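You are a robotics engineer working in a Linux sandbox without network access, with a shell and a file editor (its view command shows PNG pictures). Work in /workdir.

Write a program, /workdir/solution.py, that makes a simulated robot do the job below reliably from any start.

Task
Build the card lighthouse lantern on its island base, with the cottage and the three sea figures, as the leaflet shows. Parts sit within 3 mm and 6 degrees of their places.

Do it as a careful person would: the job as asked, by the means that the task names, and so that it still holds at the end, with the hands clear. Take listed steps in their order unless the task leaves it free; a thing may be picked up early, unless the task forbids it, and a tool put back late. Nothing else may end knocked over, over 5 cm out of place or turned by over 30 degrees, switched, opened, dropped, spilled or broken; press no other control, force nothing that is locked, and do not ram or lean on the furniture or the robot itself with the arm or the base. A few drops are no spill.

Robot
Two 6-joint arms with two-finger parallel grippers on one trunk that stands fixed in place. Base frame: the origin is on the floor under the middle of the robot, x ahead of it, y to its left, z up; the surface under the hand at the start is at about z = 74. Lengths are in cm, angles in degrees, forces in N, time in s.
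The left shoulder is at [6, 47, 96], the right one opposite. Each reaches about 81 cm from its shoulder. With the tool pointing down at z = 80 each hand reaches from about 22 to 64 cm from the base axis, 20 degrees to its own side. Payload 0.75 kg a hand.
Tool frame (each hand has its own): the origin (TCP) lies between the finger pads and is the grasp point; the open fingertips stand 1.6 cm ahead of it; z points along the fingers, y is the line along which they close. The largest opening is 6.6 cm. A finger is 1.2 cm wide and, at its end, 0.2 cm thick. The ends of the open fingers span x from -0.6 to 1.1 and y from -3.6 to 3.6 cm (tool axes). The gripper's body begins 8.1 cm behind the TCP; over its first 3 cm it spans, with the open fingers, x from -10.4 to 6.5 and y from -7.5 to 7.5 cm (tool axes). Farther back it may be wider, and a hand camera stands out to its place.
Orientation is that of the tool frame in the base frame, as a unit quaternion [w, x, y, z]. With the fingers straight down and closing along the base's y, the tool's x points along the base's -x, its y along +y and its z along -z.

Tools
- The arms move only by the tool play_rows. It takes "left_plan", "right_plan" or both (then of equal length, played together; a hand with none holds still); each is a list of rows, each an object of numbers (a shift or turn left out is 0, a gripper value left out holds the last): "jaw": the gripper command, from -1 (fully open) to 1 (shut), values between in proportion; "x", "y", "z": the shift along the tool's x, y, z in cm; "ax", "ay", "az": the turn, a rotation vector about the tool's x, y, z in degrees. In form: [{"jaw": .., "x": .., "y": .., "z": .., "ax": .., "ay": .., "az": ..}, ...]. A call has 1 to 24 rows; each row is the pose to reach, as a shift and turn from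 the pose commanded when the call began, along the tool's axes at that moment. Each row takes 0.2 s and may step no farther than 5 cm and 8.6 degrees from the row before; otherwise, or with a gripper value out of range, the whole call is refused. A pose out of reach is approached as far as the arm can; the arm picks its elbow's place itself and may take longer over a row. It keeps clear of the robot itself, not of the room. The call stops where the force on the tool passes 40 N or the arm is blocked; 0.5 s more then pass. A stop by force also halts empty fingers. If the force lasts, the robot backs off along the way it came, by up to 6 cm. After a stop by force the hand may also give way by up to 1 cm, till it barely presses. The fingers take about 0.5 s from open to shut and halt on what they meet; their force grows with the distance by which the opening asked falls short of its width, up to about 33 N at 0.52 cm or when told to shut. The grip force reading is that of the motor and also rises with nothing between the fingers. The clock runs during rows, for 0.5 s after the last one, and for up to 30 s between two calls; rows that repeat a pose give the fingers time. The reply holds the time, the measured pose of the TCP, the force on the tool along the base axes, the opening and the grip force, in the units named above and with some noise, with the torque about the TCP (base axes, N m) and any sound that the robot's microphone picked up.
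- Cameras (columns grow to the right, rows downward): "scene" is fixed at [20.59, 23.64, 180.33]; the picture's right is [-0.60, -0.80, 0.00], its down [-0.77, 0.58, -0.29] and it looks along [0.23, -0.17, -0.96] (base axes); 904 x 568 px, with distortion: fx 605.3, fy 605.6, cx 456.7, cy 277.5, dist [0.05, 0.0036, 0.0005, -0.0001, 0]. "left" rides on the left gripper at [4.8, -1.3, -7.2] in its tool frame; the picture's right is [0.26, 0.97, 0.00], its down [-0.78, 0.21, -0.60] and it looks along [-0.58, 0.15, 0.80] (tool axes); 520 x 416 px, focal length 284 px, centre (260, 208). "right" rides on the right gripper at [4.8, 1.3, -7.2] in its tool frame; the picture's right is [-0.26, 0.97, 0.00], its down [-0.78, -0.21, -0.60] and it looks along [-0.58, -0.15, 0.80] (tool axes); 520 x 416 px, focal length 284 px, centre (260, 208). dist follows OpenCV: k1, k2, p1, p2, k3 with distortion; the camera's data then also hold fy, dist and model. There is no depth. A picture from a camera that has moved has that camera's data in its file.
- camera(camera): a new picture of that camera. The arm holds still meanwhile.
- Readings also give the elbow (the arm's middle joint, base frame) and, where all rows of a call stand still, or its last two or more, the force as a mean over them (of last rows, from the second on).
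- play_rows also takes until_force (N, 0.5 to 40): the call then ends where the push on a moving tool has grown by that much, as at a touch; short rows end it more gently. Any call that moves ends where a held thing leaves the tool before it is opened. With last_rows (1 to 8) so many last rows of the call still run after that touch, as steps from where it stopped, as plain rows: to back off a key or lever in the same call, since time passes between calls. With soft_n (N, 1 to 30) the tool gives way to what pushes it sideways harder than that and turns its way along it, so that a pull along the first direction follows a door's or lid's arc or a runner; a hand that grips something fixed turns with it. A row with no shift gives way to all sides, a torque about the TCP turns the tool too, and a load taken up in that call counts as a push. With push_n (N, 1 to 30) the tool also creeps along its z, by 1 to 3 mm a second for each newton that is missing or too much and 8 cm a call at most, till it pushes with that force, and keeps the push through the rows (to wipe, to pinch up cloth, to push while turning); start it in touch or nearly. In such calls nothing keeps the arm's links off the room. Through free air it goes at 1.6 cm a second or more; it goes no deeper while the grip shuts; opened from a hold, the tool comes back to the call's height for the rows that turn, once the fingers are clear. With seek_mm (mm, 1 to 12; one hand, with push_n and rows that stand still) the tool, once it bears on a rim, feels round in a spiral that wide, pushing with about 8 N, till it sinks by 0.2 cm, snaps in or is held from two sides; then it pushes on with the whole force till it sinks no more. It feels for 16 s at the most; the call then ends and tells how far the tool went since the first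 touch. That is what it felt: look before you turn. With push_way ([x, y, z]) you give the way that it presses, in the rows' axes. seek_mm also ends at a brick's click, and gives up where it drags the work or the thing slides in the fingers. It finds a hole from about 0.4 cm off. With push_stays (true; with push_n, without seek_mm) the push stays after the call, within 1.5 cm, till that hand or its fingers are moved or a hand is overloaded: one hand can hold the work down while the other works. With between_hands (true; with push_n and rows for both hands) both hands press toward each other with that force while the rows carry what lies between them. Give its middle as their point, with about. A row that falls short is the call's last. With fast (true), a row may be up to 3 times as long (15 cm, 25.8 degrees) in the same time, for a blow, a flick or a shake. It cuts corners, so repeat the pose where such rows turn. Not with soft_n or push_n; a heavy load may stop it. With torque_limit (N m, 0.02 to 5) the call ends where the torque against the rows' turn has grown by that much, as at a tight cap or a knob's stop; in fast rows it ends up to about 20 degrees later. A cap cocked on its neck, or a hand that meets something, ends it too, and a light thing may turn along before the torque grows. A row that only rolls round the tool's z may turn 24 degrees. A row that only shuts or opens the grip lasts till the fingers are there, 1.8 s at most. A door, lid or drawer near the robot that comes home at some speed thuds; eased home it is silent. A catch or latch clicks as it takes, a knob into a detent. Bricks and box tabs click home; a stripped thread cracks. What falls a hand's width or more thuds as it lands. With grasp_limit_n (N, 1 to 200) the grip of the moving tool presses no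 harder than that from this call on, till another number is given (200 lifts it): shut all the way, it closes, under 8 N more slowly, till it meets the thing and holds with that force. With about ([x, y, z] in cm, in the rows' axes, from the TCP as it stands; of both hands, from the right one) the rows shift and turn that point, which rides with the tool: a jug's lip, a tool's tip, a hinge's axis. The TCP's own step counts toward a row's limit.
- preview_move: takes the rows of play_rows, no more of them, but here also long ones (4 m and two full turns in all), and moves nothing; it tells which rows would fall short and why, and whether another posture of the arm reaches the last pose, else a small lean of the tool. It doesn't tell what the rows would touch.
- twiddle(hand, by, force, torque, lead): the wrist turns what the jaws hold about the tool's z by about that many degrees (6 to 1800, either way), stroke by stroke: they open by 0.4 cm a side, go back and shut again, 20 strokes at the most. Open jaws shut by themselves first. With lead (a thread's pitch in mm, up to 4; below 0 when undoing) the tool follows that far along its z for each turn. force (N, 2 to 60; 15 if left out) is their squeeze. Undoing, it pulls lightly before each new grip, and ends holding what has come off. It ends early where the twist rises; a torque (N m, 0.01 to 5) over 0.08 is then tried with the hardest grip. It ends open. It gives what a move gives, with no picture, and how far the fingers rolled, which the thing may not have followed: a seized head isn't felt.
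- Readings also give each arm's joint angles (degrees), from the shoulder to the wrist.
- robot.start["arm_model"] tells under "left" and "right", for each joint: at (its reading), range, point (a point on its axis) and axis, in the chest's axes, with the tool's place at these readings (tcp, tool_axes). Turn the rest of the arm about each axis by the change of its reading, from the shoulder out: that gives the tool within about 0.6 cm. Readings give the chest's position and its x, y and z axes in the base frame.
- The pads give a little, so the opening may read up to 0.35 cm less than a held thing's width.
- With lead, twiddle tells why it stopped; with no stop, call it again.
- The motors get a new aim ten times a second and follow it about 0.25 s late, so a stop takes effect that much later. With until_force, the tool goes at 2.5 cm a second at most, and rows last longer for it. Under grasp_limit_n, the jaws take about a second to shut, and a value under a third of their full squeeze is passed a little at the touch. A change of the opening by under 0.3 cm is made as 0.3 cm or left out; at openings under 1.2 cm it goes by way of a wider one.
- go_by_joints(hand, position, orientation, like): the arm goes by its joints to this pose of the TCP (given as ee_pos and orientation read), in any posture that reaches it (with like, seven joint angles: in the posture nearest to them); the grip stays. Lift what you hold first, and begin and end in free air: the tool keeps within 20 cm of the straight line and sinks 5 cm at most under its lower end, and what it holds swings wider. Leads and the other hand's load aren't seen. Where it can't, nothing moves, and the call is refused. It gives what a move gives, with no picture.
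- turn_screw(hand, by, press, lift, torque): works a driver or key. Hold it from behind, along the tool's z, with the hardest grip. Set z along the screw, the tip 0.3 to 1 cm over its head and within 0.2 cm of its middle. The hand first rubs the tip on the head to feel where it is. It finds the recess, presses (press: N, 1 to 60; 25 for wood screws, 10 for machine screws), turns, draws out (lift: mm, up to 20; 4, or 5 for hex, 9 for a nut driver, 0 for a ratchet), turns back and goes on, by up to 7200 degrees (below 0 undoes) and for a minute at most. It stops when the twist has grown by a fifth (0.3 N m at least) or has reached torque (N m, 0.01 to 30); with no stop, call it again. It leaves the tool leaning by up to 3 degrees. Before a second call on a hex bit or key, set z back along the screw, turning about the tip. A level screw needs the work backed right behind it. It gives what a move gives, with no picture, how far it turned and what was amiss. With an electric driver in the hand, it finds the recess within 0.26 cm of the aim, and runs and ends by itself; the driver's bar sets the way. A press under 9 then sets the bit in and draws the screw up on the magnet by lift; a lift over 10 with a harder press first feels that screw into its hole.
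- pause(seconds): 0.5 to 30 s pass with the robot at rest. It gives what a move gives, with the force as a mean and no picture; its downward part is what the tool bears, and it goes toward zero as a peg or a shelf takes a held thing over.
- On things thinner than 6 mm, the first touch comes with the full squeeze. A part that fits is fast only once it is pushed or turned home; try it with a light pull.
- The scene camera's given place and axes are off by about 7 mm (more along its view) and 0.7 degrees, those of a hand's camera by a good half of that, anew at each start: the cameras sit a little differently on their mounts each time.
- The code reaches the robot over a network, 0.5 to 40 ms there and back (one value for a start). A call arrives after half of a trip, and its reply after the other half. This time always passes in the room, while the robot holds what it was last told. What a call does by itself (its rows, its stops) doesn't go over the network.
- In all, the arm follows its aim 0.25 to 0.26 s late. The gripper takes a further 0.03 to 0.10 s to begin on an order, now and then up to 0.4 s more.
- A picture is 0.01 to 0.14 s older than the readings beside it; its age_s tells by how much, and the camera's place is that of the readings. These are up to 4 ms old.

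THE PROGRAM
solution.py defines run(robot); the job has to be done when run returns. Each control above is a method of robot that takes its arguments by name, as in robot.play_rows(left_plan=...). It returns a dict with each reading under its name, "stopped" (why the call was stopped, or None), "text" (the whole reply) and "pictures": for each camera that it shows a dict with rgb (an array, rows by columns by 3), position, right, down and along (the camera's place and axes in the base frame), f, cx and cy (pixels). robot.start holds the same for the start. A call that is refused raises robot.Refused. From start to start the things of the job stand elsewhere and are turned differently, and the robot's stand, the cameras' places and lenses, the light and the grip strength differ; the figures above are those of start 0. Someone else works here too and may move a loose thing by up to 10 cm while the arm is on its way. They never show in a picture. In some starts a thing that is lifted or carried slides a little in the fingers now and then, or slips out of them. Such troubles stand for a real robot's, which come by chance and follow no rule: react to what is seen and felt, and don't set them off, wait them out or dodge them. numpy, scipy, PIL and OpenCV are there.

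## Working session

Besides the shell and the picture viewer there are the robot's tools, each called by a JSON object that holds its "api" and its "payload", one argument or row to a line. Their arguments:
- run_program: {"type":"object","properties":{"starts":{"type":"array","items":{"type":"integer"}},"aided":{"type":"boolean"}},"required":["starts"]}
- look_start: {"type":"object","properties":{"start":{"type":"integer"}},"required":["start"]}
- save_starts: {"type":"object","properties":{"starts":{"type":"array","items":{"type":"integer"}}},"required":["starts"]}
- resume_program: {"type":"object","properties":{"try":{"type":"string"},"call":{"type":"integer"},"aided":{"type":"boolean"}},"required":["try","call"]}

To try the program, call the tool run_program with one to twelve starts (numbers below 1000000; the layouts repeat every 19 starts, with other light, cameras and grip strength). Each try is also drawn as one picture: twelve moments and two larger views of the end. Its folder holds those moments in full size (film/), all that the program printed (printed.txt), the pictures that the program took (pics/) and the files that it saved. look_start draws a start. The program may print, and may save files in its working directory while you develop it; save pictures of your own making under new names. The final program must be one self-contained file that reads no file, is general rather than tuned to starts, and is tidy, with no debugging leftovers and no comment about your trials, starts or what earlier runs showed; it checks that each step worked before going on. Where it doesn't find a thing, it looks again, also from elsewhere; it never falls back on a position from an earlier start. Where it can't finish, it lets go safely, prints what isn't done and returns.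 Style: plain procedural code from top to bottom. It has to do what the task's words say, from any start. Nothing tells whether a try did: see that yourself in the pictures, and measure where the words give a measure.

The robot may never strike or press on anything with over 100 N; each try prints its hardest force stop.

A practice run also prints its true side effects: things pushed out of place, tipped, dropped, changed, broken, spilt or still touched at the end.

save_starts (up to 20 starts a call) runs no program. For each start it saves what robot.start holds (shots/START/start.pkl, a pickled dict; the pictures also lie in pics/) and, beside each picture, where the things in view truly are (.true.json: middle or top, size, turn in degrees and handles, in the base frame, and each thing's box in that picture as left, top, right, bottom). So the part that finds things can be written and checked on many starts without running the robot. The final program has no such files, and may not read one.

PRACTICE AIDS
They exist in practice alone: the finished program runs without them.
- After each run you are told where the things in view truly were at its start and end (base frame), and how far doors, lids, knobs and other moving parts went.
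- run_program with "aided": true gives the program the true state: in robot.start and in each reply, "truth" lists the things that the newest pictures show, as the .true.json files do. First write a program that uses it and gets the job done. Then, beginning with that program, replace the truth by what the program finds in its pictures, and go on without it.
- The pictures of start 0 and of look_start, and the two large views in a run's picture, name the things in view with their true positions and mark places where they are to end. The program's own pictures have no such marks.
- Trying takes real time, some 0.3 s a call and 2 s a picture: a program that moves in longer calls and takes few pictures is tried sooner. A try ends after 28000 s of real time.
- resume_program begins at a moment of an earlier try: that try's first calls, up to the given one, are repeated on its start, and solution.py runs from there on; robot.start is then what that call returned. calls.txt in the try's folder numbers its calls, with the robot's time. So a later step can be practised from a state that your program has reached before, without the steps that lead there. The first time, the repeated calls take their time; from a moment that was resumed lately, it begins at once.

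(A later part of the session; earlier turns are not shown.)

```bash
cd /workdir/dev; cat p4_belief.py
```

```text
# ---------------------------------------------------------------- what is where

CARDS = ('gable', 'wall', 'whale', 'seahorse', 'boat')
ROUND = ('drum1', 'drum2', 'drum3', 'drum4', 'drum5', 'gallery', 'light', 'glazing', 'dome')
LATTICED = ('gallery', 'glazing')
STEPS = ('gable a', 'gable b', 'wall a', 'wall b', 'roof') + ROUND + CARDS[2:]
ARM_DOUBT = np.repeat([1.3, .15, .3, .07, .25], [6, 3, 3, 3, 3])
ROWS = {name: slice(36 + 6 * k, 42 + 6 * k) for k, name in enumerate(('island',) + STEPS)}
ROWS.update(left=slice(0, 18), right=slice(18, 36))


def kind_of(name):
    return name.split()[0]


def middle(name):
    return apply(things[name]['pose'], things[name]['shape']['centre'])


def believe(name, T, shift, turn):
    """Start afresh with a thing at this pose, uncertain by so much along its own axes."""
    things.setdefault(name, dict(shape=SHAPES[kind_of(name)], name=name))['pose'] = T
    world['spread'][ROWS[name]] = world['spread'][:, ROWS[name]] = 0
    doubt(name, shift, turn)


def forget(name):
    """Strike out a thing that is not where it was believed to be; the search for it begins there."""
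    note('FORGET', name, middle(name), truth(name))  #DBG
    world['leads'].append(middle(name) * (1, 1, 0) + MAT * Z)
    del things[name]


def doubt(name, shift, turn):
    world['spread'][ROWS[name], ROWS[name]] += spread_of(shift, turn)


def doubt_grip(hand, scale=1):
    """A held part may have slid and turned between the pads, but hardly across them."""
    across = (.025, .6) if kind_of(hand['load']) in CARDS else (.04, 1.5)
    spread = spread_of((.12 * scale, across[0], .12 * scale), (across[1], 2.5 * scale, across[1]))
    H = np.kron(np.eye(2), hand['grip'][:3, :3].T) @ about(CONTACT, hand['grip'][:3, 3])
    world['spread'][ROWS[hand['load']], ROWS[hand['load']]] += H @ spread @ H.T


def ground(points):
    """The height of the table, the mat, the island, the leaning leaflet or the robot's beam at these points."""
    if 'island' not in things:
        return np.full(np.shape(points)[:-1], MAT)
    x, y, _ = np.moveaxis(apply(inv(things['island']['pose']), points), -1, 0)
    height = np.where((MAT_EDGES[0] < x) & (x < MAT_EDGES[1]) & (MAT_EDGES[2] < y) & (y < MAT_EDGES[3]), MAT, TABLE)
    height = height + DECK * ((abs(x) < ISLAND[0]) & (abs(y) < ISLAND[1]))
    slope = np.clip((x - LEAFLET['x']) / LEAFLET['dx'], 0, 1) * (LEAFLET['z1'] - LEAFLET['z0'])
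    height = height + slope * ((LEAFLET['y0'] < y) & (y < LEAFLET['y1']))
    return np.where(np.asarray(points)[..., 0] < BEAM['front'], BEAM['top'], height)


def gripper(T, opening):
    return [body(SHAPES[part + side], T @ pose(sign * opening / 2 * Y))
            for part in ('finger_', 'knuckle_') for side, sign in (('a', 1), ('b', -1))]


def holder_of(kind):
    return 'long_holder' if kind == 'wall' else 'holder'


def holders():
    """The card holders as (kind, pose, the card that stands in it)."""
    return [(holder_of(kind_of(name)), thing['pose'], name) for name, thing in things.items() if thing.get('racked')
            ] + world['empty holders']


def furniture():
    bodies = [body(SHAPES['table'], pose())] + [body(SHAPES[kind], T, name) for kind, T, name in holders()]
    if 'island' in things:
        T = things['island']['pose']
        bodies += [body(SHAPES['mat'], T, 'island'), body(SHAPES['leaflet'], T)]
    return bodies


def scenery(hand, tool=None):
    """All that this hand's camera may show."""
    far = other(hand)
    return (list(things.values()) + furniture() + gripper(hand['tool'] if tool is None else tool, hand['opening'])
            + gripper(far['tool'], far['opening']) + [body(SHAPES['palm'], far['tool'])])


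def find_mount(hand, view):
    """Correct the camera's place on the hand by the outline of the fingers."""
    grey = dict(view, image=np.repeat(view['image'].max(-1, keepdims=True), 3, -1), pose=hand['mount'])
    fingers = gripper(pose(), hand['opening'])
    found = fit(grey, fingers[:2], fingers[2:], hand['mount'][:3, 3], hand['mount_spread'])
    if found['share'] > .6:
        hand['mount'] = inv(found['motion']) @ hand['mount']
        hand['mount_spread'] = found['spread'] + spread_of(.01, .02)
    note('mount', hand['side'], found['share'], found['step'])  #DBG


def snap(hand):
    """Take a picture. The arm's errors change with its posture, so they are less sure than at the last one."""
    view = view_of(world['robot'].camera(camera=hand['side'])['pictures'][hand['side']])
    if hand['opening'] > 6.4 and hand['mount_spread'][0, 0] > .02 ** 2:
        find_mount(hand, view)
    for arm in hands.values():
        kept = np.r_[np.ones(12), np.full(6, np.exp(-norm(arm['q'] - arm['seen_at']) / 60))]
        rows = ROWS[arm['side']]
        arm['error'] *= kept
        arm['seen_at'] = arm['q']
        world['spread'][rows] *= kept[:, None]
        world['spread'][:, rows] *= kept
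        world['spread'][rows, rows] += np.diag((1 - kept ** 2) * ARM_DOUBT ** 2 + np.repeat([0, .012, .04], [12, 3, 3]) ** 2)
    refresh()
    view.update(pose=hand['tool'] @ hand['mount'], hand=hand)
    expose(view, scenery(hand))
    keep(view)  #DBG
    return view


def influence(name, hand, pivot):
    """How each unknown moves a thing, about the pivot, against the camera of a hand."""
    H = np.zeros((6, len(world['spread'])))
    T = things[name]['pose']
    H[:, ROWS[name]] = about(T[:3, 3], pivot) @ np.kron(np.eye(2), T[:3, :3])
    for arm in hands.values():
        share = (arm['load'] == name) - (arm is hand)
        H[:, ROWS[arm['side']]] = share * about(arm['tool'][:3, 3], pivot) @ misreading(arm, arm['q'])
    return H


def correct(change):
    for hand in hands.values():
        hand['error'] += change[ROWS[hand['side']]]
        if hand['load']:
            hand['grip'] = hand['grip'] @ pose(*np.split(change[ROWS[hand['load']]], 2))
    for name, thing in things.items():
        thing['pose'] = thing['pose'] @ pose(*np.split(change[ROWS[name]], 2))
    refresh()


def learn(H, information, pull, bias):
    """A step of the Kalman filter over all things and both arms, with the measurement in information form."""
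    gain = world['spread'] @ H.T @ inv(np.eye(6) + information @ (bias + H @ world['spread'] @ H.T))
    world['spread'] -= gain @ information @ H @ world['spread']
    world['spread'] = (world['spread'] + world['spread'].T) / 2
    correct(gain @ pull)


def pin(name, T, shift, turn):
    """Learn that a thing rests at this pose, give or take so much along its own axes."""
    offset, information = inv(things[name]['pose']) @ T, inv(spread_of(shift, turn))
    learn(np.eye(len(world['spread']))[ROWS[name]], information,
          information @ np.r_[offset[:3, 3], turn_of(offset)], np.zeros((6, 6)))


def sight(view, name):
    """Fit a thing to the picture, and learn from it about the thing and the arms.

    Returns whether it is there, or None if the picture can't show it.
    """
    hand, pivot = view['hand'], middle(name)
    view['pose'] = hand['tool'] @ hand['mount']
    bodies = scenery(hand)
    movers, others = [b for b in bodies if b['name'] == name], [b for b in bodies if b['name'] != name]
    visible = len(outline(view, movers, others, 4, PROFILE[::5])[0])
    if visible < 14:
        return None
    H = influence(name, hand, pivot)
    expected = H @ world['spread'] @ H.T
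    spread = 2.5 * expected + spread_of(.04, .2)
    ray = pivot - view['pose'][:3, 3]
    blur = np.sqrt(np.trace(spread[:3, :3]) + np.trace(spread[3:, 3:]) * np.radians(things[name]['shape']['radius'] / 2) ** 2)
    found = fit(view, movers, others, pivot, spread, blur * view['f'] / norm(ray) > 4)
    note('  sight', hand['side'], name, found['share'], found['count'], found['step'], 'sd', np.sqrt(np.diag(expected)))  #DBG
    surprise = found['step'] @ np.linalg.solve(4 * expected + spread_of(.12, 1.5), found['step'])
    if found['share'] < (.45 if name in LATTICED else .6) or found['count'] < 12 or surprise > 14:
        if surprise > 14: note('  SURPRISE', name, surprise)  #DBG
        return False if visible >= 30 else None
    information = inv(found['spread'])
    bias = spread_of(.012, .08 if name == 'island' else .3)
    bias[:3, :3] += np.outer(ray, ray) * (.001 if name == 'island' else .004) ** 2
    learn(H, information - inv(spread), information @ found['step'], bias)
    view['pose'] = hand['tool'] @ hand['mount']
    return True


def confirm(views, name):
    """Whether the pictures show a thing at or near the pose believed, or None if they can't tell."""
    for slack in (0, .3):
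        doubt(name, slack, 20 * slack)
        verdicts = [sight(view, name) for view in views]
        if any(verdicts):
            return True
    return False if False in verdicts else None


def look(hand):
    """A picture, with the camera's pose corrected by the island where that shows."""
    view = snap(hand)
    if 'island' in things:
        sight(view, 'island')
    return view


# ---------------------------------------------------------------- searching

MARKS = dict(sea=('island',), navy=('gallery', 'glazing', 'roof'), red=('drum1', 'drum3', 'drum5', 'dome'),
             gable=('gable',), whale=('whale',), amber=('seahorse',), wall=('wall', 'boat'), white=('drum2', 'drum4'),
             yellow=('light',))
PLAIN = ('table', 'mat', 'tan', 'finger', 'sand')


def patches(view, paint):
    """Places on the bench, the boldest first, where a paint shows that no known thing accounts for."""
    grid = np.stack(np.meshgrid(np.arange(20, 86, .25), np.arange(-58, 62, .25), [MAT + 1.8]), -1)[:, :, 0]
    pixels, depth = project(view, grid)
    near = in_frame(view, pixels, 2) & (depth > 3) & (norm(grid - view['pose'][:3, 3], axis=-1) < 52)
    seen = tint(sample(cv2.GaussianBlur(view['image'], (0, 0), .8), pixels)[near] / view['gain'])
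    miss = norm(seen[:, None] - tint(COLOURS[[PAINT_NAMES.index(p) for p in (paint,) + PLAIN]] * .8), axis=-1)
    near[near] = (miss.argmin(1) == 0) & (miss[:, 0] < .12 + .25 * norm(tint(np.float32(PAINT[paint]))[:2]))
    around = np.array([[0, 0], [3, 0], [-3, 0], [0, 3], [0, -3]])
    shown = cast(view, pixels[near][:, None] + around, scenery(view['hand']))[2]
    near[near] = np.isin(shown, [PAINT_NAMES.index(p) for p in ('table', 'mat', 'wood')]).all(1)
    density = cv2.GaussianBlur(near.astype(np.float32), (0, 0), 16 if paint == 'sea' else 4.5)
    places = []
    while density.max() > .1 and len(places) < 6:
        places.append(grid.reshape(-1, 3)[density.argmax()])
        density[norm(grid - places[-1], axis=-1) < (12 if paint == 'sea' else 4)] = 0
    return places


def attitudes(kind, tumbled):
    """The ways in which a kind of thing may rest: its turn, and how unsure that is."""
    if kind == 'island':
        return [(pose(turn=yaw * Z), (.7, .7, 12)) for yaw in (0, 30, -30)]
    if kind in CARDS:
        return [(pose(turn=turn_of(things['island']['pose'])), (1, 1.5, 5))]
    if kind == 'roof':
        return [(pose(turn=yaw * Z), (4, 4, 12)) for yaw in range(0, 180, 30)]
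    if not tumbled:
        return [(pose(), (9, 9, .5))]
    return [(pose(turn=yaw * Z) @ pose(turn=tilt * Y), (12, 12, 16))
            for tilt, count in ((28, 4), (90, 8), (180, 1)) for yaw in np.arange(count) * 360 / count]


def identify(view, kinds, place, tumbled):
    """The kind of thing, and the pose, that account best for a patch of paint. A close call scores nothing."""
    bodies, results = scenery(view['hand']), []
    for kind in kinds:
        shape = SHAPES[kind]
        for T, turn in attitudes(kind, tumbled):
            floor = MAT if kind == 'island' else ground(place)
            height = shape['centre'][2] * T[2, 2] - apply(T, shape['points'])[:, 2].min()
            ray = place - view['pose'][:3, 3]
            pivot = place + ray * (floor + height - place[2]) / ray[2]
            T = pose(pivot - apply(T, shape['centre'])) @ T
            reach = 3 if kind == 'island' else 1.1
            for spread in (spread_of((reach, reach, .3), turn), spread_of((.3, .3, .25), np.divide(turn, 2))):
                movers = [body(shape, T)] + [body(SHAPES[holder_of(kind)], T)] * (kind in CARDS)
                found = fit(view, movers, bodies, apply(T, shape['centre']), spread)
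                T = found['motion'] @ T
                if found['share'] < .25:
                    break
            corners = apply(T, shape['points'])
            afloat = 0 if kind == 'island' else abs((corners[:, 2] - ground(corners)).min())
            score = found['share'] * found['count'] / (found['count'] + 10) / (1 + (afloat / 2.2) ** 4)
            results.append((score, kind, T))
    score, kind, T = max(results, key=lambda result: result[0])
    rival = max((result[0] for result in results if result[1] != kind), default=0)
    note('  identify', place, tumbled, kind, score, rival)  #DBG
    return score * (score > rival + .12), kind, T


def missing():
    return [name for name in ('island',) + STEPS if name not in things]


def overlaps(kind, T, name):
    """Whether a thing of this kind at pose T would stand in a known one."""
    theirs = apply(things[name]['pose'], things[name]['shape']['points'][::7])
    return norm(theirs[:, :2] - apply(T, SHAPES[kind]['centre'])[:2], axis=1).min() < (2.5 if kind in CARDS else 1)


def discover(view, tumbled=False):
    """Search a picture for the things that are still missing."""
    for paint, kinds in MARKS.items():
        if not any(kind_of(name) in kinds for name in missing()) or (paint != 'sea' and 'island' in missing()):
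            continue
        for place in patches(view, paint):
            explained = cast(view, project(view, place[None])[0], list(things.values()))[3][0] >= 0
            if explained or (kinds[0] in CARDS and ground(place) != MAT and place[1] > 0):
                continue
            score, kind, T = identify(view, kinds, place, tumbled and kinds[0] in ROUND)
            if score < .55 or any(overlaps(kind, T, name) for name in things if name != 'island'):
                continue
            names = [name for name in ('island',) + STEPS if kind_of(name) == kind]
            name = min(names, key=lambda n: things[n]['score'] if n in things else 0)
            if name in things and things[name]['score'] > score - .05:
                continue
            if name == 'island':
                believe(name, pose((*T[:2, 3], MAT), heading(T[:, 0]) * Z), (.7, .7, .01), (.03, .03, 2))
            else:
                believe(name, T, *(((.3, .3, .05), (.5, 1, 2)) if kind in CARDS else (.35, 4)))
            things[name].update(score=score, racked=kind in CARDS)
            sight(view, name)
            if name == 'island':
                expose(view, scenery(view['hand']))
                break


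def loose():
    """The parts that lie about."""
    held = [hand['load'] for hand in hands.values()]
    return [name for name in STEPS if name in things and name not in held and not things[name].get('seated')]


def vanished(view, name):
    """Whether a picture shows the bare bench where a thing should be."""
    bodies, points = scenery(view['hand']), apply(things[name]['pose'], things[name]['shape']['points'][::3])
    pixels = project(view, .8 * points[:, None] + .2 * middle(name))[0]
    there, gone = (tint(cast(view, pixels, shown)[1]) for shown in (bodies, [b for b in bodies if b['name'] != name]))
    seen = tint(sample(view['image'], pixels))
    telling = in_frame(view, pixels, 3) & (norm(there - gone, axis=-1) > .15)
    votes = (norm(seen - gone, axis=-1) < norm(seen - there, axis=-1))[telling]
    note('  vanished', name, len(votes), votes.mean() if len(votes) else None)  #DBG
    return len(votes) > 20 and votes.mean() > .7


def review(view):
    """Check that the loose parts in a picture are still there, and look for any that aren't."""
    for name in loose():
        if norm(middle(name) - view['pose'][:3, 3]) < 36 and confirm([view], name) is False and vanished(view, name):
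            forget(name)
    discover(view)
```

```bash
cd /workdir/dev; cat p5_plan.py p6_grasp.py
```

```text
# ---------------------------------------------------------------- planning

def hull(points, margin):
    """A convex piece as the planes of its faces, moved out by a margin, and points along its edges."""
    shell = ConvexHull(points)
    ends = np.array(points)[shell.simplices]
    rims = np.linspace(ends, np.roll(ends, 1, 1), 4, endpoint=False).reshape(-1, 3)
    return np.unique(shell.equations.round(4), axis=0) - [0, 0, 0, margin], np.unique(rims.round(3), axis=0), margin


def box_corners(x0, x1, y0, y1, z0, z1):
    return [(x, y, z) for x in (x0, x1) for y in (y0, y1) for z in (z0, z1)]


PALM_PIECES = [hull(box_corners(*box), .5) for box in PALM]
FINGER_PIECES = [(sign, hull(np.unique(SHAPES[part + side]['tris'].reshape(-1, 3), axis=0), margin))
                 for part, margin in (('finger_', .05), ('knuckle_', .3)) for side, sign in (('a', 1), ('b', -1))]
SPARSE = {kind: shape['points'][np.unique(np.round(shape['points'] / .35), axis=0, return_index=True)[1]]
          for kind, shape in SHAPES.items()}
BULK = {kind: hull(SPARSE[kind][::3] if kind in ROUND else SPARSE[kind], 0) for kind in ROUND + CARDS + ('roof',)}


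def pieces_of(opening, load=None):
    """The gripper, and a load as (kind, grip), as convex pieces in the tool's frame."""
    placed = [(pose(), piece) for piece in PALM_PIECES]
    placed += [(pose(sign * opening / 2 * Y), piece) for sign, piece in FINGER_PIECES]
    if load:
        placed.append((load[1], BULK[load[0]]))
    planes = [piece[0] @ inv(T) for T, piece in placed]
    return dict(planes=np.vstack(planes).astype(np.float32), starts=np.cumsum([0] + [len(p) for p in planes[:-1]]),
                points=np.vstack([apply(T, piece[1]) for T, piece in placed]),
                margins=np.concatenate([np.full(len(piece[1]), piece[2]) for _, piece in placed]))


def pieces_now(hand):
    return pieces_of(hand['opening'], hand['load'] and (kind_of(hand['load']), hand['grip']))


def clutter(poses):
    """Points on things at these poses and on the card holders."""
    points = [apply(T, SPARSE[kind_of(name)]) for name, T in poses.items() if name != 'island']
    points += [apply(T, SPARSE[kind]) for kind, T, _ in holders()]
    return np.vstack([np.zeros((0, 3))] + points)


def standing(*left_out):
    held = [hand['load'] for hand in hands.values()]
    return {name: thing['pose'] for name, thing in things.items() if name not in left_out and name not in held}


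def arm_points(hand, q, pieces):
    """Points on a gripper, its load and the forearm."""
    T = true_tool(hand, q)
    elbow = apply(pose(hand['shoulder'], q[0] * Z) @ pose(turn=q[1] * Y), LINKS[2])
    forearm = np.linspace(elbow, T[:3, 3] - WRIST * T[:3, 2], 12)[:, None] + 3.5 * np.r_[np.eye(3), -np.eye(3)]
    return np.vstack([apply(T, pieces['points']), forearm.reshape(-1, 3)])


def clearance(T, pieces, points, grounded=True):
    """The free distance round the gripper at this pose, up to 3 cm."""
    own = apply(T, pieces['points'])
    room = min(3, (own[:, 2] - ground(own) - pieces['margins']).min()) if grounded else 3
    near = points[((points > own.min(0) - 3) & (points < own.max(0) + 3)).all(1)]
    if room > 0 and len(near):
        outside = (pieces['planes'] @ inv(T)).astype(np.float32) @ np.c_[near, np.ones(len(near))].T.astype(np.float32)
        room = min(room, np.maximum.reduceat(outside, pieces['starts']).min())
    return room


def leaning(azimuth, lean):
    """The tool pointing down and leaning towards an azimuth, with its camera behind."""
    return pose(turn=azimuth * Z) @ pose(turn=(180 - lean) * Y)


def raised(T, height):
    return pose(height * Z) @ T


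def route(hand, goal):
    """Postures that lead to the goal clear of all things and of the other hand, or None."""
    pieces, far = pieces_now(hand), other(hand)
    points, partner = clutter(standing()), arm_points(far, far['q'], pieces_now(far))

    def room(q):
        T = true_tool(hand, q)
        height = apply(T, pieces['points'])[:, 2].min() - MAT
        return min(clearance(T, pieces, points), clearance(T, pieces, partner, False) - 1.5, height - 5)

    if min(clearance(raised(true_tool(hand, goal), -depth), pieces, partner, False) for depth in (0, 5)) < 2:
        return None
    start = hand['q']
    ends = [(chain(hand, q)[0], min(room(q), 1.5) - .25) for q in (start, goal)]

    def free(a, b):
        for q in between(hand, a, b, 1.5, 5)[:-1] + [b]:
            T = chain(hand, q)[0]
            needed = min(1.3, *(spare + .15 * norm(T[:3, 3] - end[:3, 3]) for end, spare in ends))
            if room(q) < needed:
                return False
        return True

    rng = np.random.default_rng(0)
    up, back = np.array([0, -1, .25, 0, .75, 0]), np.array([0, -1, 1.2, 0, -.2, 0])
    detours = [(0, 0), (4, 0), (0, 8), (9, 0), (6, 10), (16, 0), (0, 22), (14, 14), (25, 10)]
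    for k in range(120):
        if k < len(detours):
            shift = detours[k][0] * up + detours[k][1] * back
            vias = [start + shift, goal + shift][:2 * bool(k)]
        else:
            vias = [q + rng.uniform(0, 20) * up + rng.uniform(0, 25) * back + rng.normal(0, 6, 6) for q in (start, goal)]
        path = [np.clip(q, LOWEST, HIGHEST) for q in vias] + [goal]
        if all(free(a, b) for a, b in zip([start] + path, path)):
            return path
    return None


def travel(hand, goal):
    """Move a hand through free air, if need be after the other one has made way."""
    for _ in range(2):
        path = route(hand, goal)
        note('travel', hand['side'], goal, path and len(path))  #DBG
        if path:
            return drive(hand, path)
        drive(other(hand), route(other(hand), other(hand)['rest']) or [])
    give_up(f"the {hand['side']} hand finds no free way")


def park(hand):
    if norm(hand['q'] - hand['rest']) > 8:
        travel(hand, hand['rest'])


def vantages(hand, target, distances, leans, avoid=np.zeros((0, 3))):
    """Free poses from which the hand's camera has the target between its fingers, with their costs."""
    pieces, points = pieces_of(WIDEST), clutter(standing())
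    ray = hand['mount'][:3, :3] @ unit(np.array([0, -.12, 1]))
    options = []
    for azimuth in range(-120, 121, 15):
        for lean in leans:
            for rank, distance in enumerate(distances):
                T = leaning(azimuth, lean)
                T[:3, 3] = target - apply(T, hand['mount'][:3, 3] + distance * ray)
                cost = strain(posture(hand, T)) + .3 * rank
                if cost < 2.5 and clearance(T, pieces, points) > 1.5 and clearance(T, pieces, avoid, False) > 2.5:
                    options.append((cost, T))
    return sorted(options, key=lambda option: option[0])


def inspect(hand, target, distance, lean, nth, thorough):
    """Search a place on the bench with a hand's camera, if the hand can get a view of it."""
    options = vantages(hand, np.array(target), (distance, distance + 5), (lean, lean + 15))
    if options:
        travel(hand, posture_for(hand, options[min(nth, len(options) - 1)][1]))
        view = look(hand)
        review(view)
        if thorough:
            discover(view, tumbled=True)


def survey():
    """Look where parts were last, then over the whole bench from ever new places, until all are found."""
    rounds = [(32, 5, 0, ((52, 8), (36, 12), (38, 36), (62, 34))),
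              (24, 0, 0, ((52, 18), (34, 6), (34, 28), (46, 42), (62, 6), (66, 28))),
              (26, 20, 3, ((48, 10), (32, 18), (40, 44), (62, 16), (64, 42)))]
    while world['leads']:
        lead = world['leads'].pop()
        for distance, lean, nth in ((30, 5, 0), (26, 15, 4)):
            if missing():
                inspect(hands['left' if lead[1] > -3 else 'right'], lead, distance, lean, nth, nth > 0)
    for number, (distance, lean, nth, spots) in enumerate(rounds):
        for hand in hands.values():
            for x, y in spots:
                if missing():
                    park(other(hand))
                    inspect(hand, (x, y * np.sign(hand['shoulder'][1]), MAT), distance, lean, nth, number > 0)
    world['leads'].clear()


# ---------------------------------------------------------------- seats and grips

def seat(spot, z, entry, support='island', yaw=0, lead=.45, clear=0, drops=(0,)):
    """A part's place on the island, with the heights over it at which it enters, is clear and may be let go.

    The part is lined up by its lead above the entry.
    """
    return dict(pose=pose((*spot, z), yaw * Z), entry=entry, lead=lead, clear=max(entry + lead + 1.5, clear + 2),
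                drops=drops, support=support, final=True)


COTTAGE = np.mean(GABLE_SLOTS, axis=0)
NOTCH = 1.97
LANTERN = DECK + 5 * DRUM['h'] + GALLERY['deck']
SEATS = {
    'gable a': seat(GABLE_SLOTS[0], DECK - 1, 1, yaw=90),
    'gable b': seat(GABLE_SLOTS[1], DECK - 1, 1, yaw=90),
    'wall a': seat(COTTAGE + (1.92, 0), DECK, 4.9, drops=(0, .7, 1.4)),
    'wall b': seat(COTTAGE - (1.92, 0), DECK, 4.9, drops=(0, .7, 1.4)),
    'roof': seat(COTTAGE, DECK + 3.65, .3, clear=2.6),
    **{name: seat(SPIGOT, DECK + k * DRUM['h'], .6, (('island',) + ROUND)[k]) for k, name in enumerate(ROUND[:6])},
    'light': seat(SPIGOT, LANTERN, .6, 'gallery', clear=1.1),
    'glazing': seat(SPIGOT, LANTERN, .6, 'gallery', lead=2.9),
    'dome': seat(SPIGOT, LANTERN + GLAZING['top'] - DOME['z0'], .55, 'glazing'),
    **{name: seat(spot, DECK - 1, 1) for name, spot in FIGURE_SLOTS.items()}}

# The point of the tool that meets a part, and for each kind its width and the places where it may be met.
CONTACT = np.array([.36, 0, 1.15])
GRIPS = dict(
    gable=(.2, [(0, 0, 5.3)]), wall=(.2, [(0, y, 3.35) for y in (0, -1.3, 1.3)]), roof=(1.41, [(0, 0, 4.25)]),
    **{name: (2 * radius - .22, [(0, 0, 2.)]) for name, radius in zip(ROUND, DRUMS)},
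    gallery=(5.66, [(0, 0, 1.2)]), light=(2.4, [(0, 0, 1.6)]), glazing=(3.99, [(0, 0, 3.85)]),
    dome=(4.6, [(0, 0, 1.35)]), whale=(.2, [(0, 0, 3.5)]), seahorse=(.2, [(0, 0, 4.9)]), boat=(.2, [(0, 0, 4.5)]))


def seated(name):
    return things.get(name, {}).get('seated', False)


def seat_of(name):
    """Where a part belongs, going by the part that bears it where that is in place."""
    entry = SEATS[name]
    if seated(entry['support']):
        T = things[entry['support']]['pose'] @ inv(SEATS[entry['support']]['pose']) @ entry['pose']
        return dict(entry, pose=T)
    return dict(entry, pose=things['island']['pose'] @ entry['pose'])


def spins(kind):
    """The turns about its upright axis that leave a part as it was."""
    count = 24 if kind in ROUND else 1 if kind in FIGURE_SLOTS else 2
    return [pose(turn=360 * k / count * Z) for k in range(count)]


def grips(kind):
    """Poses of the tool on a part, and what speaks against each."""
    azimuths = (0,) if kind in ROUND else (0, 90) if kind == 'roof' else (90, -90) if kind in FIGURE_SLOTS else (90,)
    leans = np.r_[-175:-60:10, -60:61:5, 65:180:10] if kind in ROUND else np.r_[-60:61:5]
    return [(pose(place) @ leaning(azimuth, lean) @ pose(-CONTACT), .1 * bool(k) + .4 * (min(abs(lean), 90) / 45) ** 2)
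            for k, place in enumerate(GRIPS[kind][1]) for azimuth in azimuths for lean in leans]


def loose_opening(kind):
    return min(GRIPS[kind][0] + 1.2, WIDEST)


def way_out(T):
    """The upward direction in which open fingers leave a part."""
    return unit(Z - T[2, 1] * T[:3, 1])


def awkwardness(hand, T, pieces, points, clear, worst=np.inf):
    """What speaks against the tool coming down to this pose from so far above it."""
    if T[2, 2] > -.35 or abs(T[2, 1]) > .6:
        return np.inf
    cost = strain(posture(hand, T) - hand['error'][:6]) + 4 * T[2, 1] ** 2
    if cost < worst:
        above = pose(clear * way_out(T)) @ T
        cost += strain(posture(hand, above) - hand['error'][:6]) / 2
        cost += sum(2 * np.exp(-norm(gap(T, failed) / np.repeat([6, 25], 3)) ** 2) for failed in hand['failures'])
    if cost < worst:
        room = min(clearance(T, pieces, points), clearance(above, pieces, points))
        return cost + 2 * max(.9 - room, 0) ** 2 if room > .1 else np.inf
    return np.inf


def best_spin(hand, kind, T, grip, pieces, points, clear):
    """The least awkward of the tool poses that hold a part at pose T in this grip."""
    best = (np.inf, T @ grip)
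    for spin in spins(kind):
        cost = awkwardness(hand, T @ spin @ grip, pieces, points, clear, best[0])
        best = min(best, (cost, T @ spin @ grip), key=lambda entry: entry[0])
    return best


def ratings(kind, T, scene, clear, heights=(0,)):
    """For each hand and grip, how awkward it is to take or leave a part at this pose."""
    pieces, points = pieces_of(loose_opening(kind)), clutter(scene)
    if kind == 'roof':
        points = np.vstack([points, apply(T, SPARSE[kind][SPARSE[kind][:, 2] < 3])])
    return np.array([[min(best_spin(hand, kind, raised(T, h), grip, pieces, points, clear - h)[0] + .2 * h for h in heights)
                      + cost / 2 for grip, cost in grips(kind)] for hand in hands.values()])


def resting_places(name, scene):
    """Free places where a part may be set down, to be taken anew."""
    kind, kit = kind_of(name), things['island']['pose']
    if kind in CARDS:
        free = [figure for figure in FIGURE_SLOTS if kind in FIGURE_SLOTS and figure != kind
                and all(norm(T[:2, 3] - seat_of(figure)['pose'][:2, 3]) > 2 for T in scene.values() if T is not kit)]
        return [dict(seat_of(figure), final=False) for figure in free]
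    points, spots = clutter(scene), []
    grid = apply(kit, [(x, y, 0) for x in range(-16, 8, 2) for y in range(-14, 29, 2) if x < -12 or y > 18])
    merit = np.minimum(norm(grid[:, None, :2] - points[::5, :2], axis=-1).min(1, initial=99), 9) - .04 * norm(grid[:, :2] - (38, 4), axis=1)
    for _ in range(3):
        spots.append(grid[merit.argmax()])
        merit[norm(grid - spots[-1], axis=1) < 9] = -9
    if kind == 'roof':
        turns = [pose(turn=yaw * Z) for yaw in range(0, 180, 45)]
    else:
        turns = [pose()] + [pose(turn=yaw * Z) @ pose(turn=90 * Y) for yaw in range(0, 360, 45)] * bool(things[name]['pose'][2, 2] < .5)
    places = []
    for spot in spots:
        for T in turns:
            shift = spot - apply(T, SHAPES[kind]['centre']) * (1, 1, 0) - apply(T, SPARSE[kind])[:, 2].min() * Z
            places.append(dict(seat((0, 0), 0, 0, clear=1), pose=pose(shift) @ T, final=False))
    return places


def plan(name, scene, early=None):
    """The next move of a part on its way to the seat: cost, hand, grip and the place to leave it.

    Where no good grip serves both ends, the part goes by way of one or two resting places.  With an
    early scene, it has to go to a resting place now, and on to its seat in the later scene.
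    """
    kind, goal = kind_of(name), seat_of(name)
    last = ratings(kind, goal['pose'], scene, goal['clear'], goal['drops'])
    first = ratings(kind, things[name]['pose'], early or scene, 4)
    options = [] if early else [((first + last).min(), first + last, goal)]
    if early or options[0][0] > 4:
        places = resting_places(name, {**scene, **(early or {})} if kind in CARDS else early or scene)
        stages = [ratings(kind, place['pose'], scene, place['clear']) for place in places]
        onward = [(stage + last).min() for stage in stages]
        for stage, direct, place in zip(stages, onward, places):
            rest = min(direct, min((stage + second).min() + cost + 2 for second, cost in zip(stages, onward)))
            options.append(((first + stage).min() + rest + 1.5, first + stage, place))
    cost, table, place = min(options, key=lambda option: option[0], default=(np.inf, first, goal))
    side, number = np.unravel_index(table.argmin(), table.shape)
    return cost, list(hands.values())[side], grips(kind)[number][0], place


def scene_before(name):
    """The bench as it will be when a part's turn comes."""
    before = STEPS[:STEPS.index(name)]
    return {**standing(name), **{done: seat_of(done)['pose'] for done in before}}
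```

```bash
cd /workdir/dev; cat p1_shapes.py; cut -c1-200 p1b_dims.py | head -180
```

```text
# ---------------------------------------------------------------- shapes of the kit and the gripper

PAINT = dict(
    backdrop=(170, 165, 155), table=(200, 172, 136), mat=(81, 107, 96), wood=(192, 168, 131),
    paper=(235, 235, 217), sea=(116, 154, 194), foam=(220, 228, 226), sand=(219, 215, 168),
    side=(58, 80, 116), tan=(192, 178, 150), lining=(147, 137, 108), slot=(30, 34, 42), hole=(0, 0, 0),
    red=(180, 84, 68), white=(200, 202, 187), navy=(65, 69, 100), yellow=(228, 197, 84),
    orange=(290, 200, 68), gable=(128, 155, 178), wall=(195, 197, 180), pane=(195, 180, 122),
    frame=(80, 85, 115), pale=(148, 168, 199), whale=(56, 66, 127), ochre=(190, 173, 100),
    amber=(172, 125, 47), sail=(206, 213, 204), brick=(136, 61, 46), cut=(178, 166, 139), finger=(52, 51, 46))
PAINT_NAMES = list(PAINT)
COLOURS = np.array(list(PAINT.values()), np.float32)


def triangles(corners):
    """Cut a flat polygon into triangles by clipping its ears."""
    P = np.array(corners, float)
    up = np.cross(P, np.roll(P, -1, 0)).sum(0)
    out = []
    while len(P) > 3:
        for i in range(len(P)):
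            ear = P[[i - 1, i, (i + 1) % len(P)]]
            sides = np.roll(ear, -1, 0) - ear
            inside = (np.cross(sides, P[:, None] - ear) @ up > 1e-9).all(1)
            if np.cross(sides[0], sides[1]) @ up > 0 and not inside.any():
                break
        out.append(ear)
        P = np.delete(P, i, 0)
    return out + [P]


def flat(corners, paint):
    return [(t, paint) for t in triangles(corners)]


def band(low, high, paint):
    """The faces between two closed loops of equally many points."""
    return [(np.array(t, float), paint) for i in range(len(low))
            for t in ((low[i - 1], low[i], high[i]), (low[i - 1], high[i], high[i - 1]))]


def level(points, z):
    return [(x, y, z) for x, y in points]


def oblong(x0, x1, y0, y1):
    return [(x0, y0), (x1, y0), (x1, y1), (x0, y1)]


def block(x0, x1, y0, y1, z0, z1, paint, top=None):
    low, high = level(oblong(x0, x1, y0, y1), z0), level(oblong(x0, x1, y0, y1), z1)
    return band(low, high, paint) + flat(high, top or paint)


def ring(radius, z, count=32):
    a = np.arange(count) * 2 * np.pi / count
    return np.c_[radius * np.cos(a), radius * np.sin(a), np.full(count, z)]


def lathe(profile):
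    """A round body from (radius, height, paint of the stretch that ends here)."""
    return [face for (r0, z0, _), (r1, z1, paint) in zip(profile, profile[1:])
            for face in band(ring(r0, z0), ring(r1, z1), paint)]


def card(outline, paint, back, prints):
    """A 2 mm card that stands in its y-z plane; outlines are drawn as seen from the front (-x)."""
    def face(points, x):
        return [(x, -u, v) for u, v in points]
    faces = flat(face(outline, -.1), paint) + flat(face(outline, .1), back)
    faces += band(face(outline, -.1), face(outline, .1), 'cut')
    for layer, (points, ink) in enumerate(prints):
        for side in (-1, 1) if back == paint else (-1,):
            faces += flat(face(points, side * (.101 + .0004 * layer)), ink)
    return faces


def mirrored(half):
    return list(half) + [(-u, v) for u, v in half[::-1] if u]


def moved(faces, T):
    return [(apply(T, t), paint) for t, paint in faces]


def mesh(faces, spacing=.1):
    """Triangles with their paints, and points along all the edges that can show in a picture."""
    faces = [(t, p) for t, p in faces if norm(np.cross(t[1] - t[0], t[2] - t[0])) > 1e-7]
    tris = np.array([t for t, _ in faces])
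    paint = np.array([PAINT_NAMES.index(p) for _, p in faces])
    normals = unit(np.cross(tris[:, 1] - tris[:, 0], tris[:, 2] - tris[:, 0]))
    users = {}
    for k, corners in enumerate(np.round(tris, 4).tolist()):
        for i in range(3):
            users.setdefault(tuple(sorted((tuple(corners[i - 1]), tuple(corners[i - 2])))), []).append((k, i))
    edges, sharp, points, edge_of = [], [], [], []
    for (a, b), used in users.items():
        (k, i), (m, j) = used[0], used[-1]
        bend = abs(normals[k] @ normals[m])
        marked = len(used) != 2 or paint[k] != paint[m] or bend < .6
        if marked or bend < .9999:
            count = int(np.ceil(norm(np.subtract(b, a)) / spacing))
            points.append(a + np.outer((np.arange(count) + .5) / count, np.subtract(b, a)))
            edge_of += [len(edges)] * count
            edges.append((a, b, tris[k, i], tris[m, j]))
            sharp.append(marked)
    corners = tris.reshape(-1, 3)
    centre = (corners.min(0) + corners.max(0)) / 2
    return dict(tris=tris, paint=paint, normals=normals, edges=np.array(edges), sharp=np.array(sharp),
                points=np.vstack(points), edge_of=np.array(edge_of), centre=centre,
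                radius=norm(corners - centre, axis=1).max())


@@SHAPES@@

TABLE, MAT = 74., 74.9
DECK = 1.56
ISLAND = (6.65, 12.05)
MAT_EDGES = (-20.47, 11.4, -32.92, 32.93)
CORNER = dict(i=0.03, o=.73, l=2.2, h=.73)
SPIGOT = (2.2, 6.22)
GABLE_SLOTS = ((2.38, -2.44), (2.38, -7.96))
FIGURE_SLOTS = dict(whale=(-4.615, 7.615), seahorse=(-4.615, 0.), boat=(-4.615, -7.615))
COAST = [(6.65, 10.12), (5.75, 10.77), (4.56, 10.84), (4.11, 11.24), (3.36, 11.58), (2.63, 11.63), (1.88, 11.36), (1.1, 10.8), (0.2, 10.78), (-0.46, 10.5), (-1.04, 9.82), (-1.42, 9.01), (-1.75, 7.35),
DRUMS = (3., 2.8, 2.6, 2.4, 2.2)
DRUM = dict(h=2.585, top=3.2, taper=.184, wall=.415, bevel=.15, drop=.14, rim=.36, s0=2.6, h0=.6)
SLOT = dict(w=.225, l=1.44, w2=.125, l2=1.34, d1=.05, d2=.15)
TAB = [(-1.6, 1), (-1.3, 1), (-1.3, .1), (-1.22, 0), (1.22, 0), (1.3, .1), (1.3, 1), (1.6, 1)]
GALLERY = dict(socket=1.65, foot=2.05, r=2.83, z1=.73, deck=.92, ring=1.665, ring2=1.52, well=1.275, zr=1.51, zr1=1.37, floor=.92, ri=2.586, ro=2.84, z2=1.8, top=1.97)
LIGHT = dict(r=1.2, h=1.95, b=.11, f0=.25, f1=.39, z1=2.26, f2=.25, z2=2.82, top=3.1)
GLAZING = dict(inner=1.69, lower=1.69, low=.74, high=3.2, r=1.995, top=3.95)
DOME = dict(plug=1.64, b=.13, z0=.55, r=2.3, z1=1.38, neck=.31, z2=2.85, ball=.47, z3=3.41, cap=.32, top=3.77)
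ROOF = dict(half=3.26, rise=2.55, tx=.09, tz=.13, ridge=2.82, chimney=.705, length=4.14, top=4.98)
GABLE = [(1.22, 0), (1.3, .1), (1.3, 1), (2.79, 1), (2.79, 5), (2.2, 5.46), (2.14, 5.35), (2.14, 2.97), (1.86, 2.97),
         (1.85, 5.4), (1.55, 5.96), (0, 7.17)]
WALL = [(2.52, 0), (2.62, .4), (2.62, 2), (2.89, 2), (2.89, .4), (3., 0), (3.61, 0), (3.61, 4)]
WHALE = [(3.02, 4.22), (-1.97, 4.6), (-2.61, 2.78), (-2.52, 2.07)]
SEAHORSE = [(1.34, 4.17), (.86, 5.85), (.36, 6.3), (-.4, 6.34), (-1.59, 5.26)]
BOAT = [(2.58, 2.57), (.35, 6.24), (.1, 6.34), (-.75, 6.07), (-2.28, 2.48)]
WHALE_PRINT = [(-2.5, 2.7), (-2.3, 2.1), (-1.7, 1.65), (-.7, 1.45), (.9, 1.57), (1.85, 2.05), (2.25, 2.8), (2.18, 3.4), (2.8, 4.1), (2.05, 3.88), (1.4, 4.12), (1.98, 3.4), (1.65, 2.8), (.95, 2.62), (.
SEAHORSE_PRINT = [(.5, 2.), (.65, 3.4), (.5, 4.4), (.85, 5.2), (.45, 6.05), (-.35, 6.15), (-1.35, 5.25), (-1.3, 5.05), (-.4, 5.4), (.05, 5.2), (-.55, 4.4), (-.68, 3.8), (-.4, 3.1), (.15, 2.4)]
BOAT_PRINT = [(-2.15, 2.43), (-1.62, 1.55), (1.62, 1.55), (2.38, 2.43), (.18, 2.43), (.18, 6.1), (.02, 6.1), (.02, 2.43)]
HOLDER = dict(w=.857, l=1.9, long=4.2, h=.9)
LEAFLET = dict(x=13.6, y0=-21.3, y1=21.3, dx=12.4, z0=-.8, z1=26.5)
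BEAM = dict(front=18.8, top=84.2)
FINGER = [[-.122, .848, .012, .2, 1.54], [-2.102, 1.956, .551, 2.636, -4.]]
PALM = [(-2.2, 2.2, -7.6, 7.6, -10., -7.3), (-3.4, 3.4, -7.6, 7.6, -10.6, -9.6), (-10.4, -3., -2.3, 2.3, -13.8, -8.6),
        (2., 6.5, -2.5, 2.5, -9.4, -7.), (-3.6, 3., -3., 3., -23., -10.)]
KNUCKLE = dict(x=2.55, z=-5.82, r=.8, y0=.585, y1=2.8)
@@SPLIT@@

def slot_faces(T):
    loops = [level(oblong(-w, w, -h, h), z) for w, h, z in (
        (SLOT['w'], SLOT['l'], DECK + .009), (SLOT['w'], SLOT['l'], DECK - SLOT['d1']),
        (SLOT['w2'], SLOT['l2'], DECK - SLOT['d2']), (SLOT['w2'], SLOT['l2'], .1))]
    faces = flat(loops[0], 'hole') + flat(loops[3], 'slot')
    for k, paint in enumerate(('slot', 'tan', 'slot')):
        faces += band(loops[k], loops[k + 1], paint)
    return moved(faces, T)


def spigot_profile(radius, z, top):
    return [(radius, z, 'tan'), (radius, top - DRUM['drop'], 'tan'), (radius - DRUM['bevel'], top, 'tan'), (0, top, 'tan')]


def island_faces():
    (a, b), c = ISLAND, CORNER
    faces = block(-a, a, -b, b, 0, DECK, 'side', 'sea')
    if len(COAST):
        coast = np.array(COAST)
        inward = unit(np.roll(coast, -1, 0) - np.roll(coast, 1, 0))[:, ::-1] * [-1, 1]
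        beach = coast + .13 * inward
        beach[[0, -1], 0] = a
        faces += flat(level(coast, DECK + .003), 'foam') + flat(level(beach, DECK + .006), 'sand')
    faces += moved(lathe(spigot_profile(DRUM['s0'], DECK, DECK + DRUM['h0'])), pose((*SPIGOT, 0)))
    for spot in GABLE_SLOTS:
        faces += slot_faces(pose((*spot, 0), 90 * Z))
    for spot in FIGURE_SLOTS.values():
        faces += slot_faces(pose((*spot, 0)))
    for sx in (-1, 1):
        for sy in (-1, 1):
            corner = [(sx * (a + u), sy * (b + v)) for u, v in
                      ((c['i'], c['i']), (-c['l'], c['i']), (-c['l'], c['o']), (c['o'], c['o']), (c['o'], -c['l']), (c['i'], -c['l']))]
            faces += band(level(corner, 0), level(corner, c['h']), 'wood') + flat(level(corner, c['h']), 'wood')
    return faces


def drum_faces(radius, paint):
    top = radius - DRUM['taper']
    return lathe([(0, 2.2, ''), (radius - DRUM['rim'] - .15, 2.2, 'lining'), (radius - DRUM['rim'], 0, 'lining'), (radius, 0, 'lining'), (top, DRUM['h'], paint),
                  (top - DRUM['wall'], DRUM['h'], paint)] + spigot_profile(top - DRUM['wall'], DRUM['h'], DRUM['top'])[1:])


def painted(profile, paint):
    return lathe([(r, z, paint) for r, z in profile])


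def gallery_faces():
    g = GALLERY
    return painted([(0, .65), (g['socket'], .65), (g['socket'], 0), (g['foot'], 0), (g['r'], g['z1']), (g['r'], g['deck']), (g['ring'], g['deck']), (g['ring'], g['zr1']),
                    (g['ring2'], g['zr']), (g['well'], g['zr']), (g['well'], g['floor']), (0, g['floor'])], 'navy') + painted(
        [(g['ri'], g['z2']), (g['ro'], g['z2']), (g['ro'], g['top']), (g['ri'], g['top']), (g['ri'], g['z2'])], 'white')


def light_faces():
    g = LIGHT
    return painted([(0, 0), (g['r'] - g['b'], 0), (g['r'], g['b']), (g['r'], g['h']), (0, g['h'])], 'yellow') + painted(
        [(g['f0'], g['h'] + .005), (g['f1'], g['z1']), (g['f2'], g['z2']), (0, g['top'])], 'orange')


def glazing_faces():
    g = GLAZING
    return [f for i, z0, z1 in ((g['lower'], 0, g['low']), (g['inner'], g['high'], g['top']))
            for f in painted([(i, z0), (g['r'], z0), (g['r'], z1), (i, z1), (i, z0)], 'navy')]


def dome_faces():
    g = DOME
    return painted([(0, 0), (g['plug'] - g['b'], 0), (g['plug'], g['b']), (g['plug'], g['z0']), (g['r'], g['z0']), (g['r'], g['z1']), (g['neck'], g['z2']),
                    (g['ball'], g['z3']), (g['cap'], g['top']), (0, g['top'])], 'red')


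def roof_faces():
    w, c = ROOF['half'], ROOF['chimney']
    section = mirrored([(w, 0), (w + ROOF['tx'], ROOF['tz']), (0, ROOF['ridge'])]) + [(0, ROOF['rise'])]
    ends = [[(u, y, v) for u, v in section] for y in (-ROOF['length'], ROOF['length'])]
    eave = ROOF['ridge'] - c * (ROOF['ridge'] - ROOF['tz']) / (w + ROOF['tx']) + .005
    foot = [(-c, -c, eave), (0, -c, ROOF['ridge'] + .005), (c, -c, eave), (c, c, eave), (0, c, ROOF['ridge'] + .005), (-c, c, eave)]
    head = [(x, y, ROOF['top']) for x, y, _ in foot]
    return band(*ends, 'navy') + flat(ends[0], 'navy') + flat(ends[1], 'navy') + band(foot, head, 'red') + flat(head, 'red')


def window(u, v):
    return [(oblong(u - .54, u + .54, v - .56, v + .56), 'frame')] + [
        (oblong(u + a - .21, u + a + .21, v + b - .22, v + b + .22), 'pane') for a in (-.245, .245) for b in (-.255, .255)]


def finger_faces(side):
    tip, root = [level(oblong(x0, x1, side * y0, side * y1), z) for x0, x1, y0, y1, z in FINGER]
    return flat(tip, 'finger') + band(tip, root, 'finger')


def knuckle_faces(side):
    k = KNUCKLE
    bow = [(k['x'] + k['r'] * np.cos(a), k['z'] + k['r'] * np.sin(a)) for a in np.radians(np.arange(-90, 91, 30))]
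    section = [(-2.12, -4.), (-3.1, -7.3), (1.7, -7.3)] + bow + [(1.9, -4.)]
    ends = [[(x, side * y, z) for x, z in section] for y in (k['y0'], k['y1'])]
    return band(*ends, 'finger') + flat(ends[0], 'finger') + flat(ends[1], 'finger')


def leaflet_faces():
    x0, x1, y0, y1 = LEAFLET['x'], LEAFLET['x'] + LEAFLET['dx'], LEAFLET['y0'], LEAFLET['y1']
    z0, z1 = LEAFLET['z0'], LEAFLET['z1']
    return flat([(x0, y0, z0), (x0, y1, z0), (x1, y1, z1), (x1, y0, z1)], 'paper')


FACES = dict(
    table=lambda: flat(level(oblong(24, 110, -70, 90), TABLE), 'table'),
    mat=lambda: block(*MAT_EDGES, TABLE - MAT, 0, 'wood', 'mat'),
    island=island_faces,
    leaflet=leaflet_faces,
    drum1=lambda: drum_faces(DRUMS[0], 'red'),
    drum2=lambda: drum_faces(DRUMS[1], 'white'),
    drum3=lambda: drum_faces(DRUMS[2], 'red'),
    drum4=lambda: drum_faces(DRUMS[3], 'white'),
    drum5=lambda: drum_faces(DRUMS[4], 'red'),
    gallery=gallery_faces,
    light=light_faces,
    glazing=glazing_faces,
    dome=dome_faces,
    roof=roof_faces,
    gable=lambda: card(mirrored(GABLE), 'gable', 'gable', window(0, 3.96)),
    wall=lambda: card(mirrored(WALL), 'wall', 'wall', window(-1.65, 2.11) + window(1.65, 2.11) + [(oblong(-.61, .61, .01, 2.65), 'brick')]),
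    whale=lambda: card(TAB + WHALE, 'pale', 'lining', [(WHALE_PRINT, 'whale')]),
    seahorse=lambda: card(TAB + SEAHORSE, 'ochre', 'lining', [(SEAHORSE_PRINT, 'amber')]),
    boat=lambda: card(TAB + BOAT, 'sail', 'lining', [(BOAT_PRINT, 'brick')]),
    holder=lambda: block(-HOLDER['w'], HOLDER['w'], -HOLDER['l'], HOLDER['l'], 0, HOLDER['h'], 'wood'),
    long_holder=lambda: block(-HOLDER['w'], HOLDER['w'], -HOLDER['long'], HOLDER['long'], 0, HOLDER['h'], 'wood'),
    palm=lambda: [face for box in PALM for face in block(*box, 'finger')],
    finger_a=lambda: finger_faces(1),
    finger_b=lambda: finger_faces(-1),
    knuckle_a=lambda: knuckle_faces(1),
    knuckle_b=lambda: knuckle_faces(-1))
SHAPES = {name: mesh(make(), dict(table=2., mat=.4, leaflet=.4).get(name, .1)) for name, make in FACES.items()}
```

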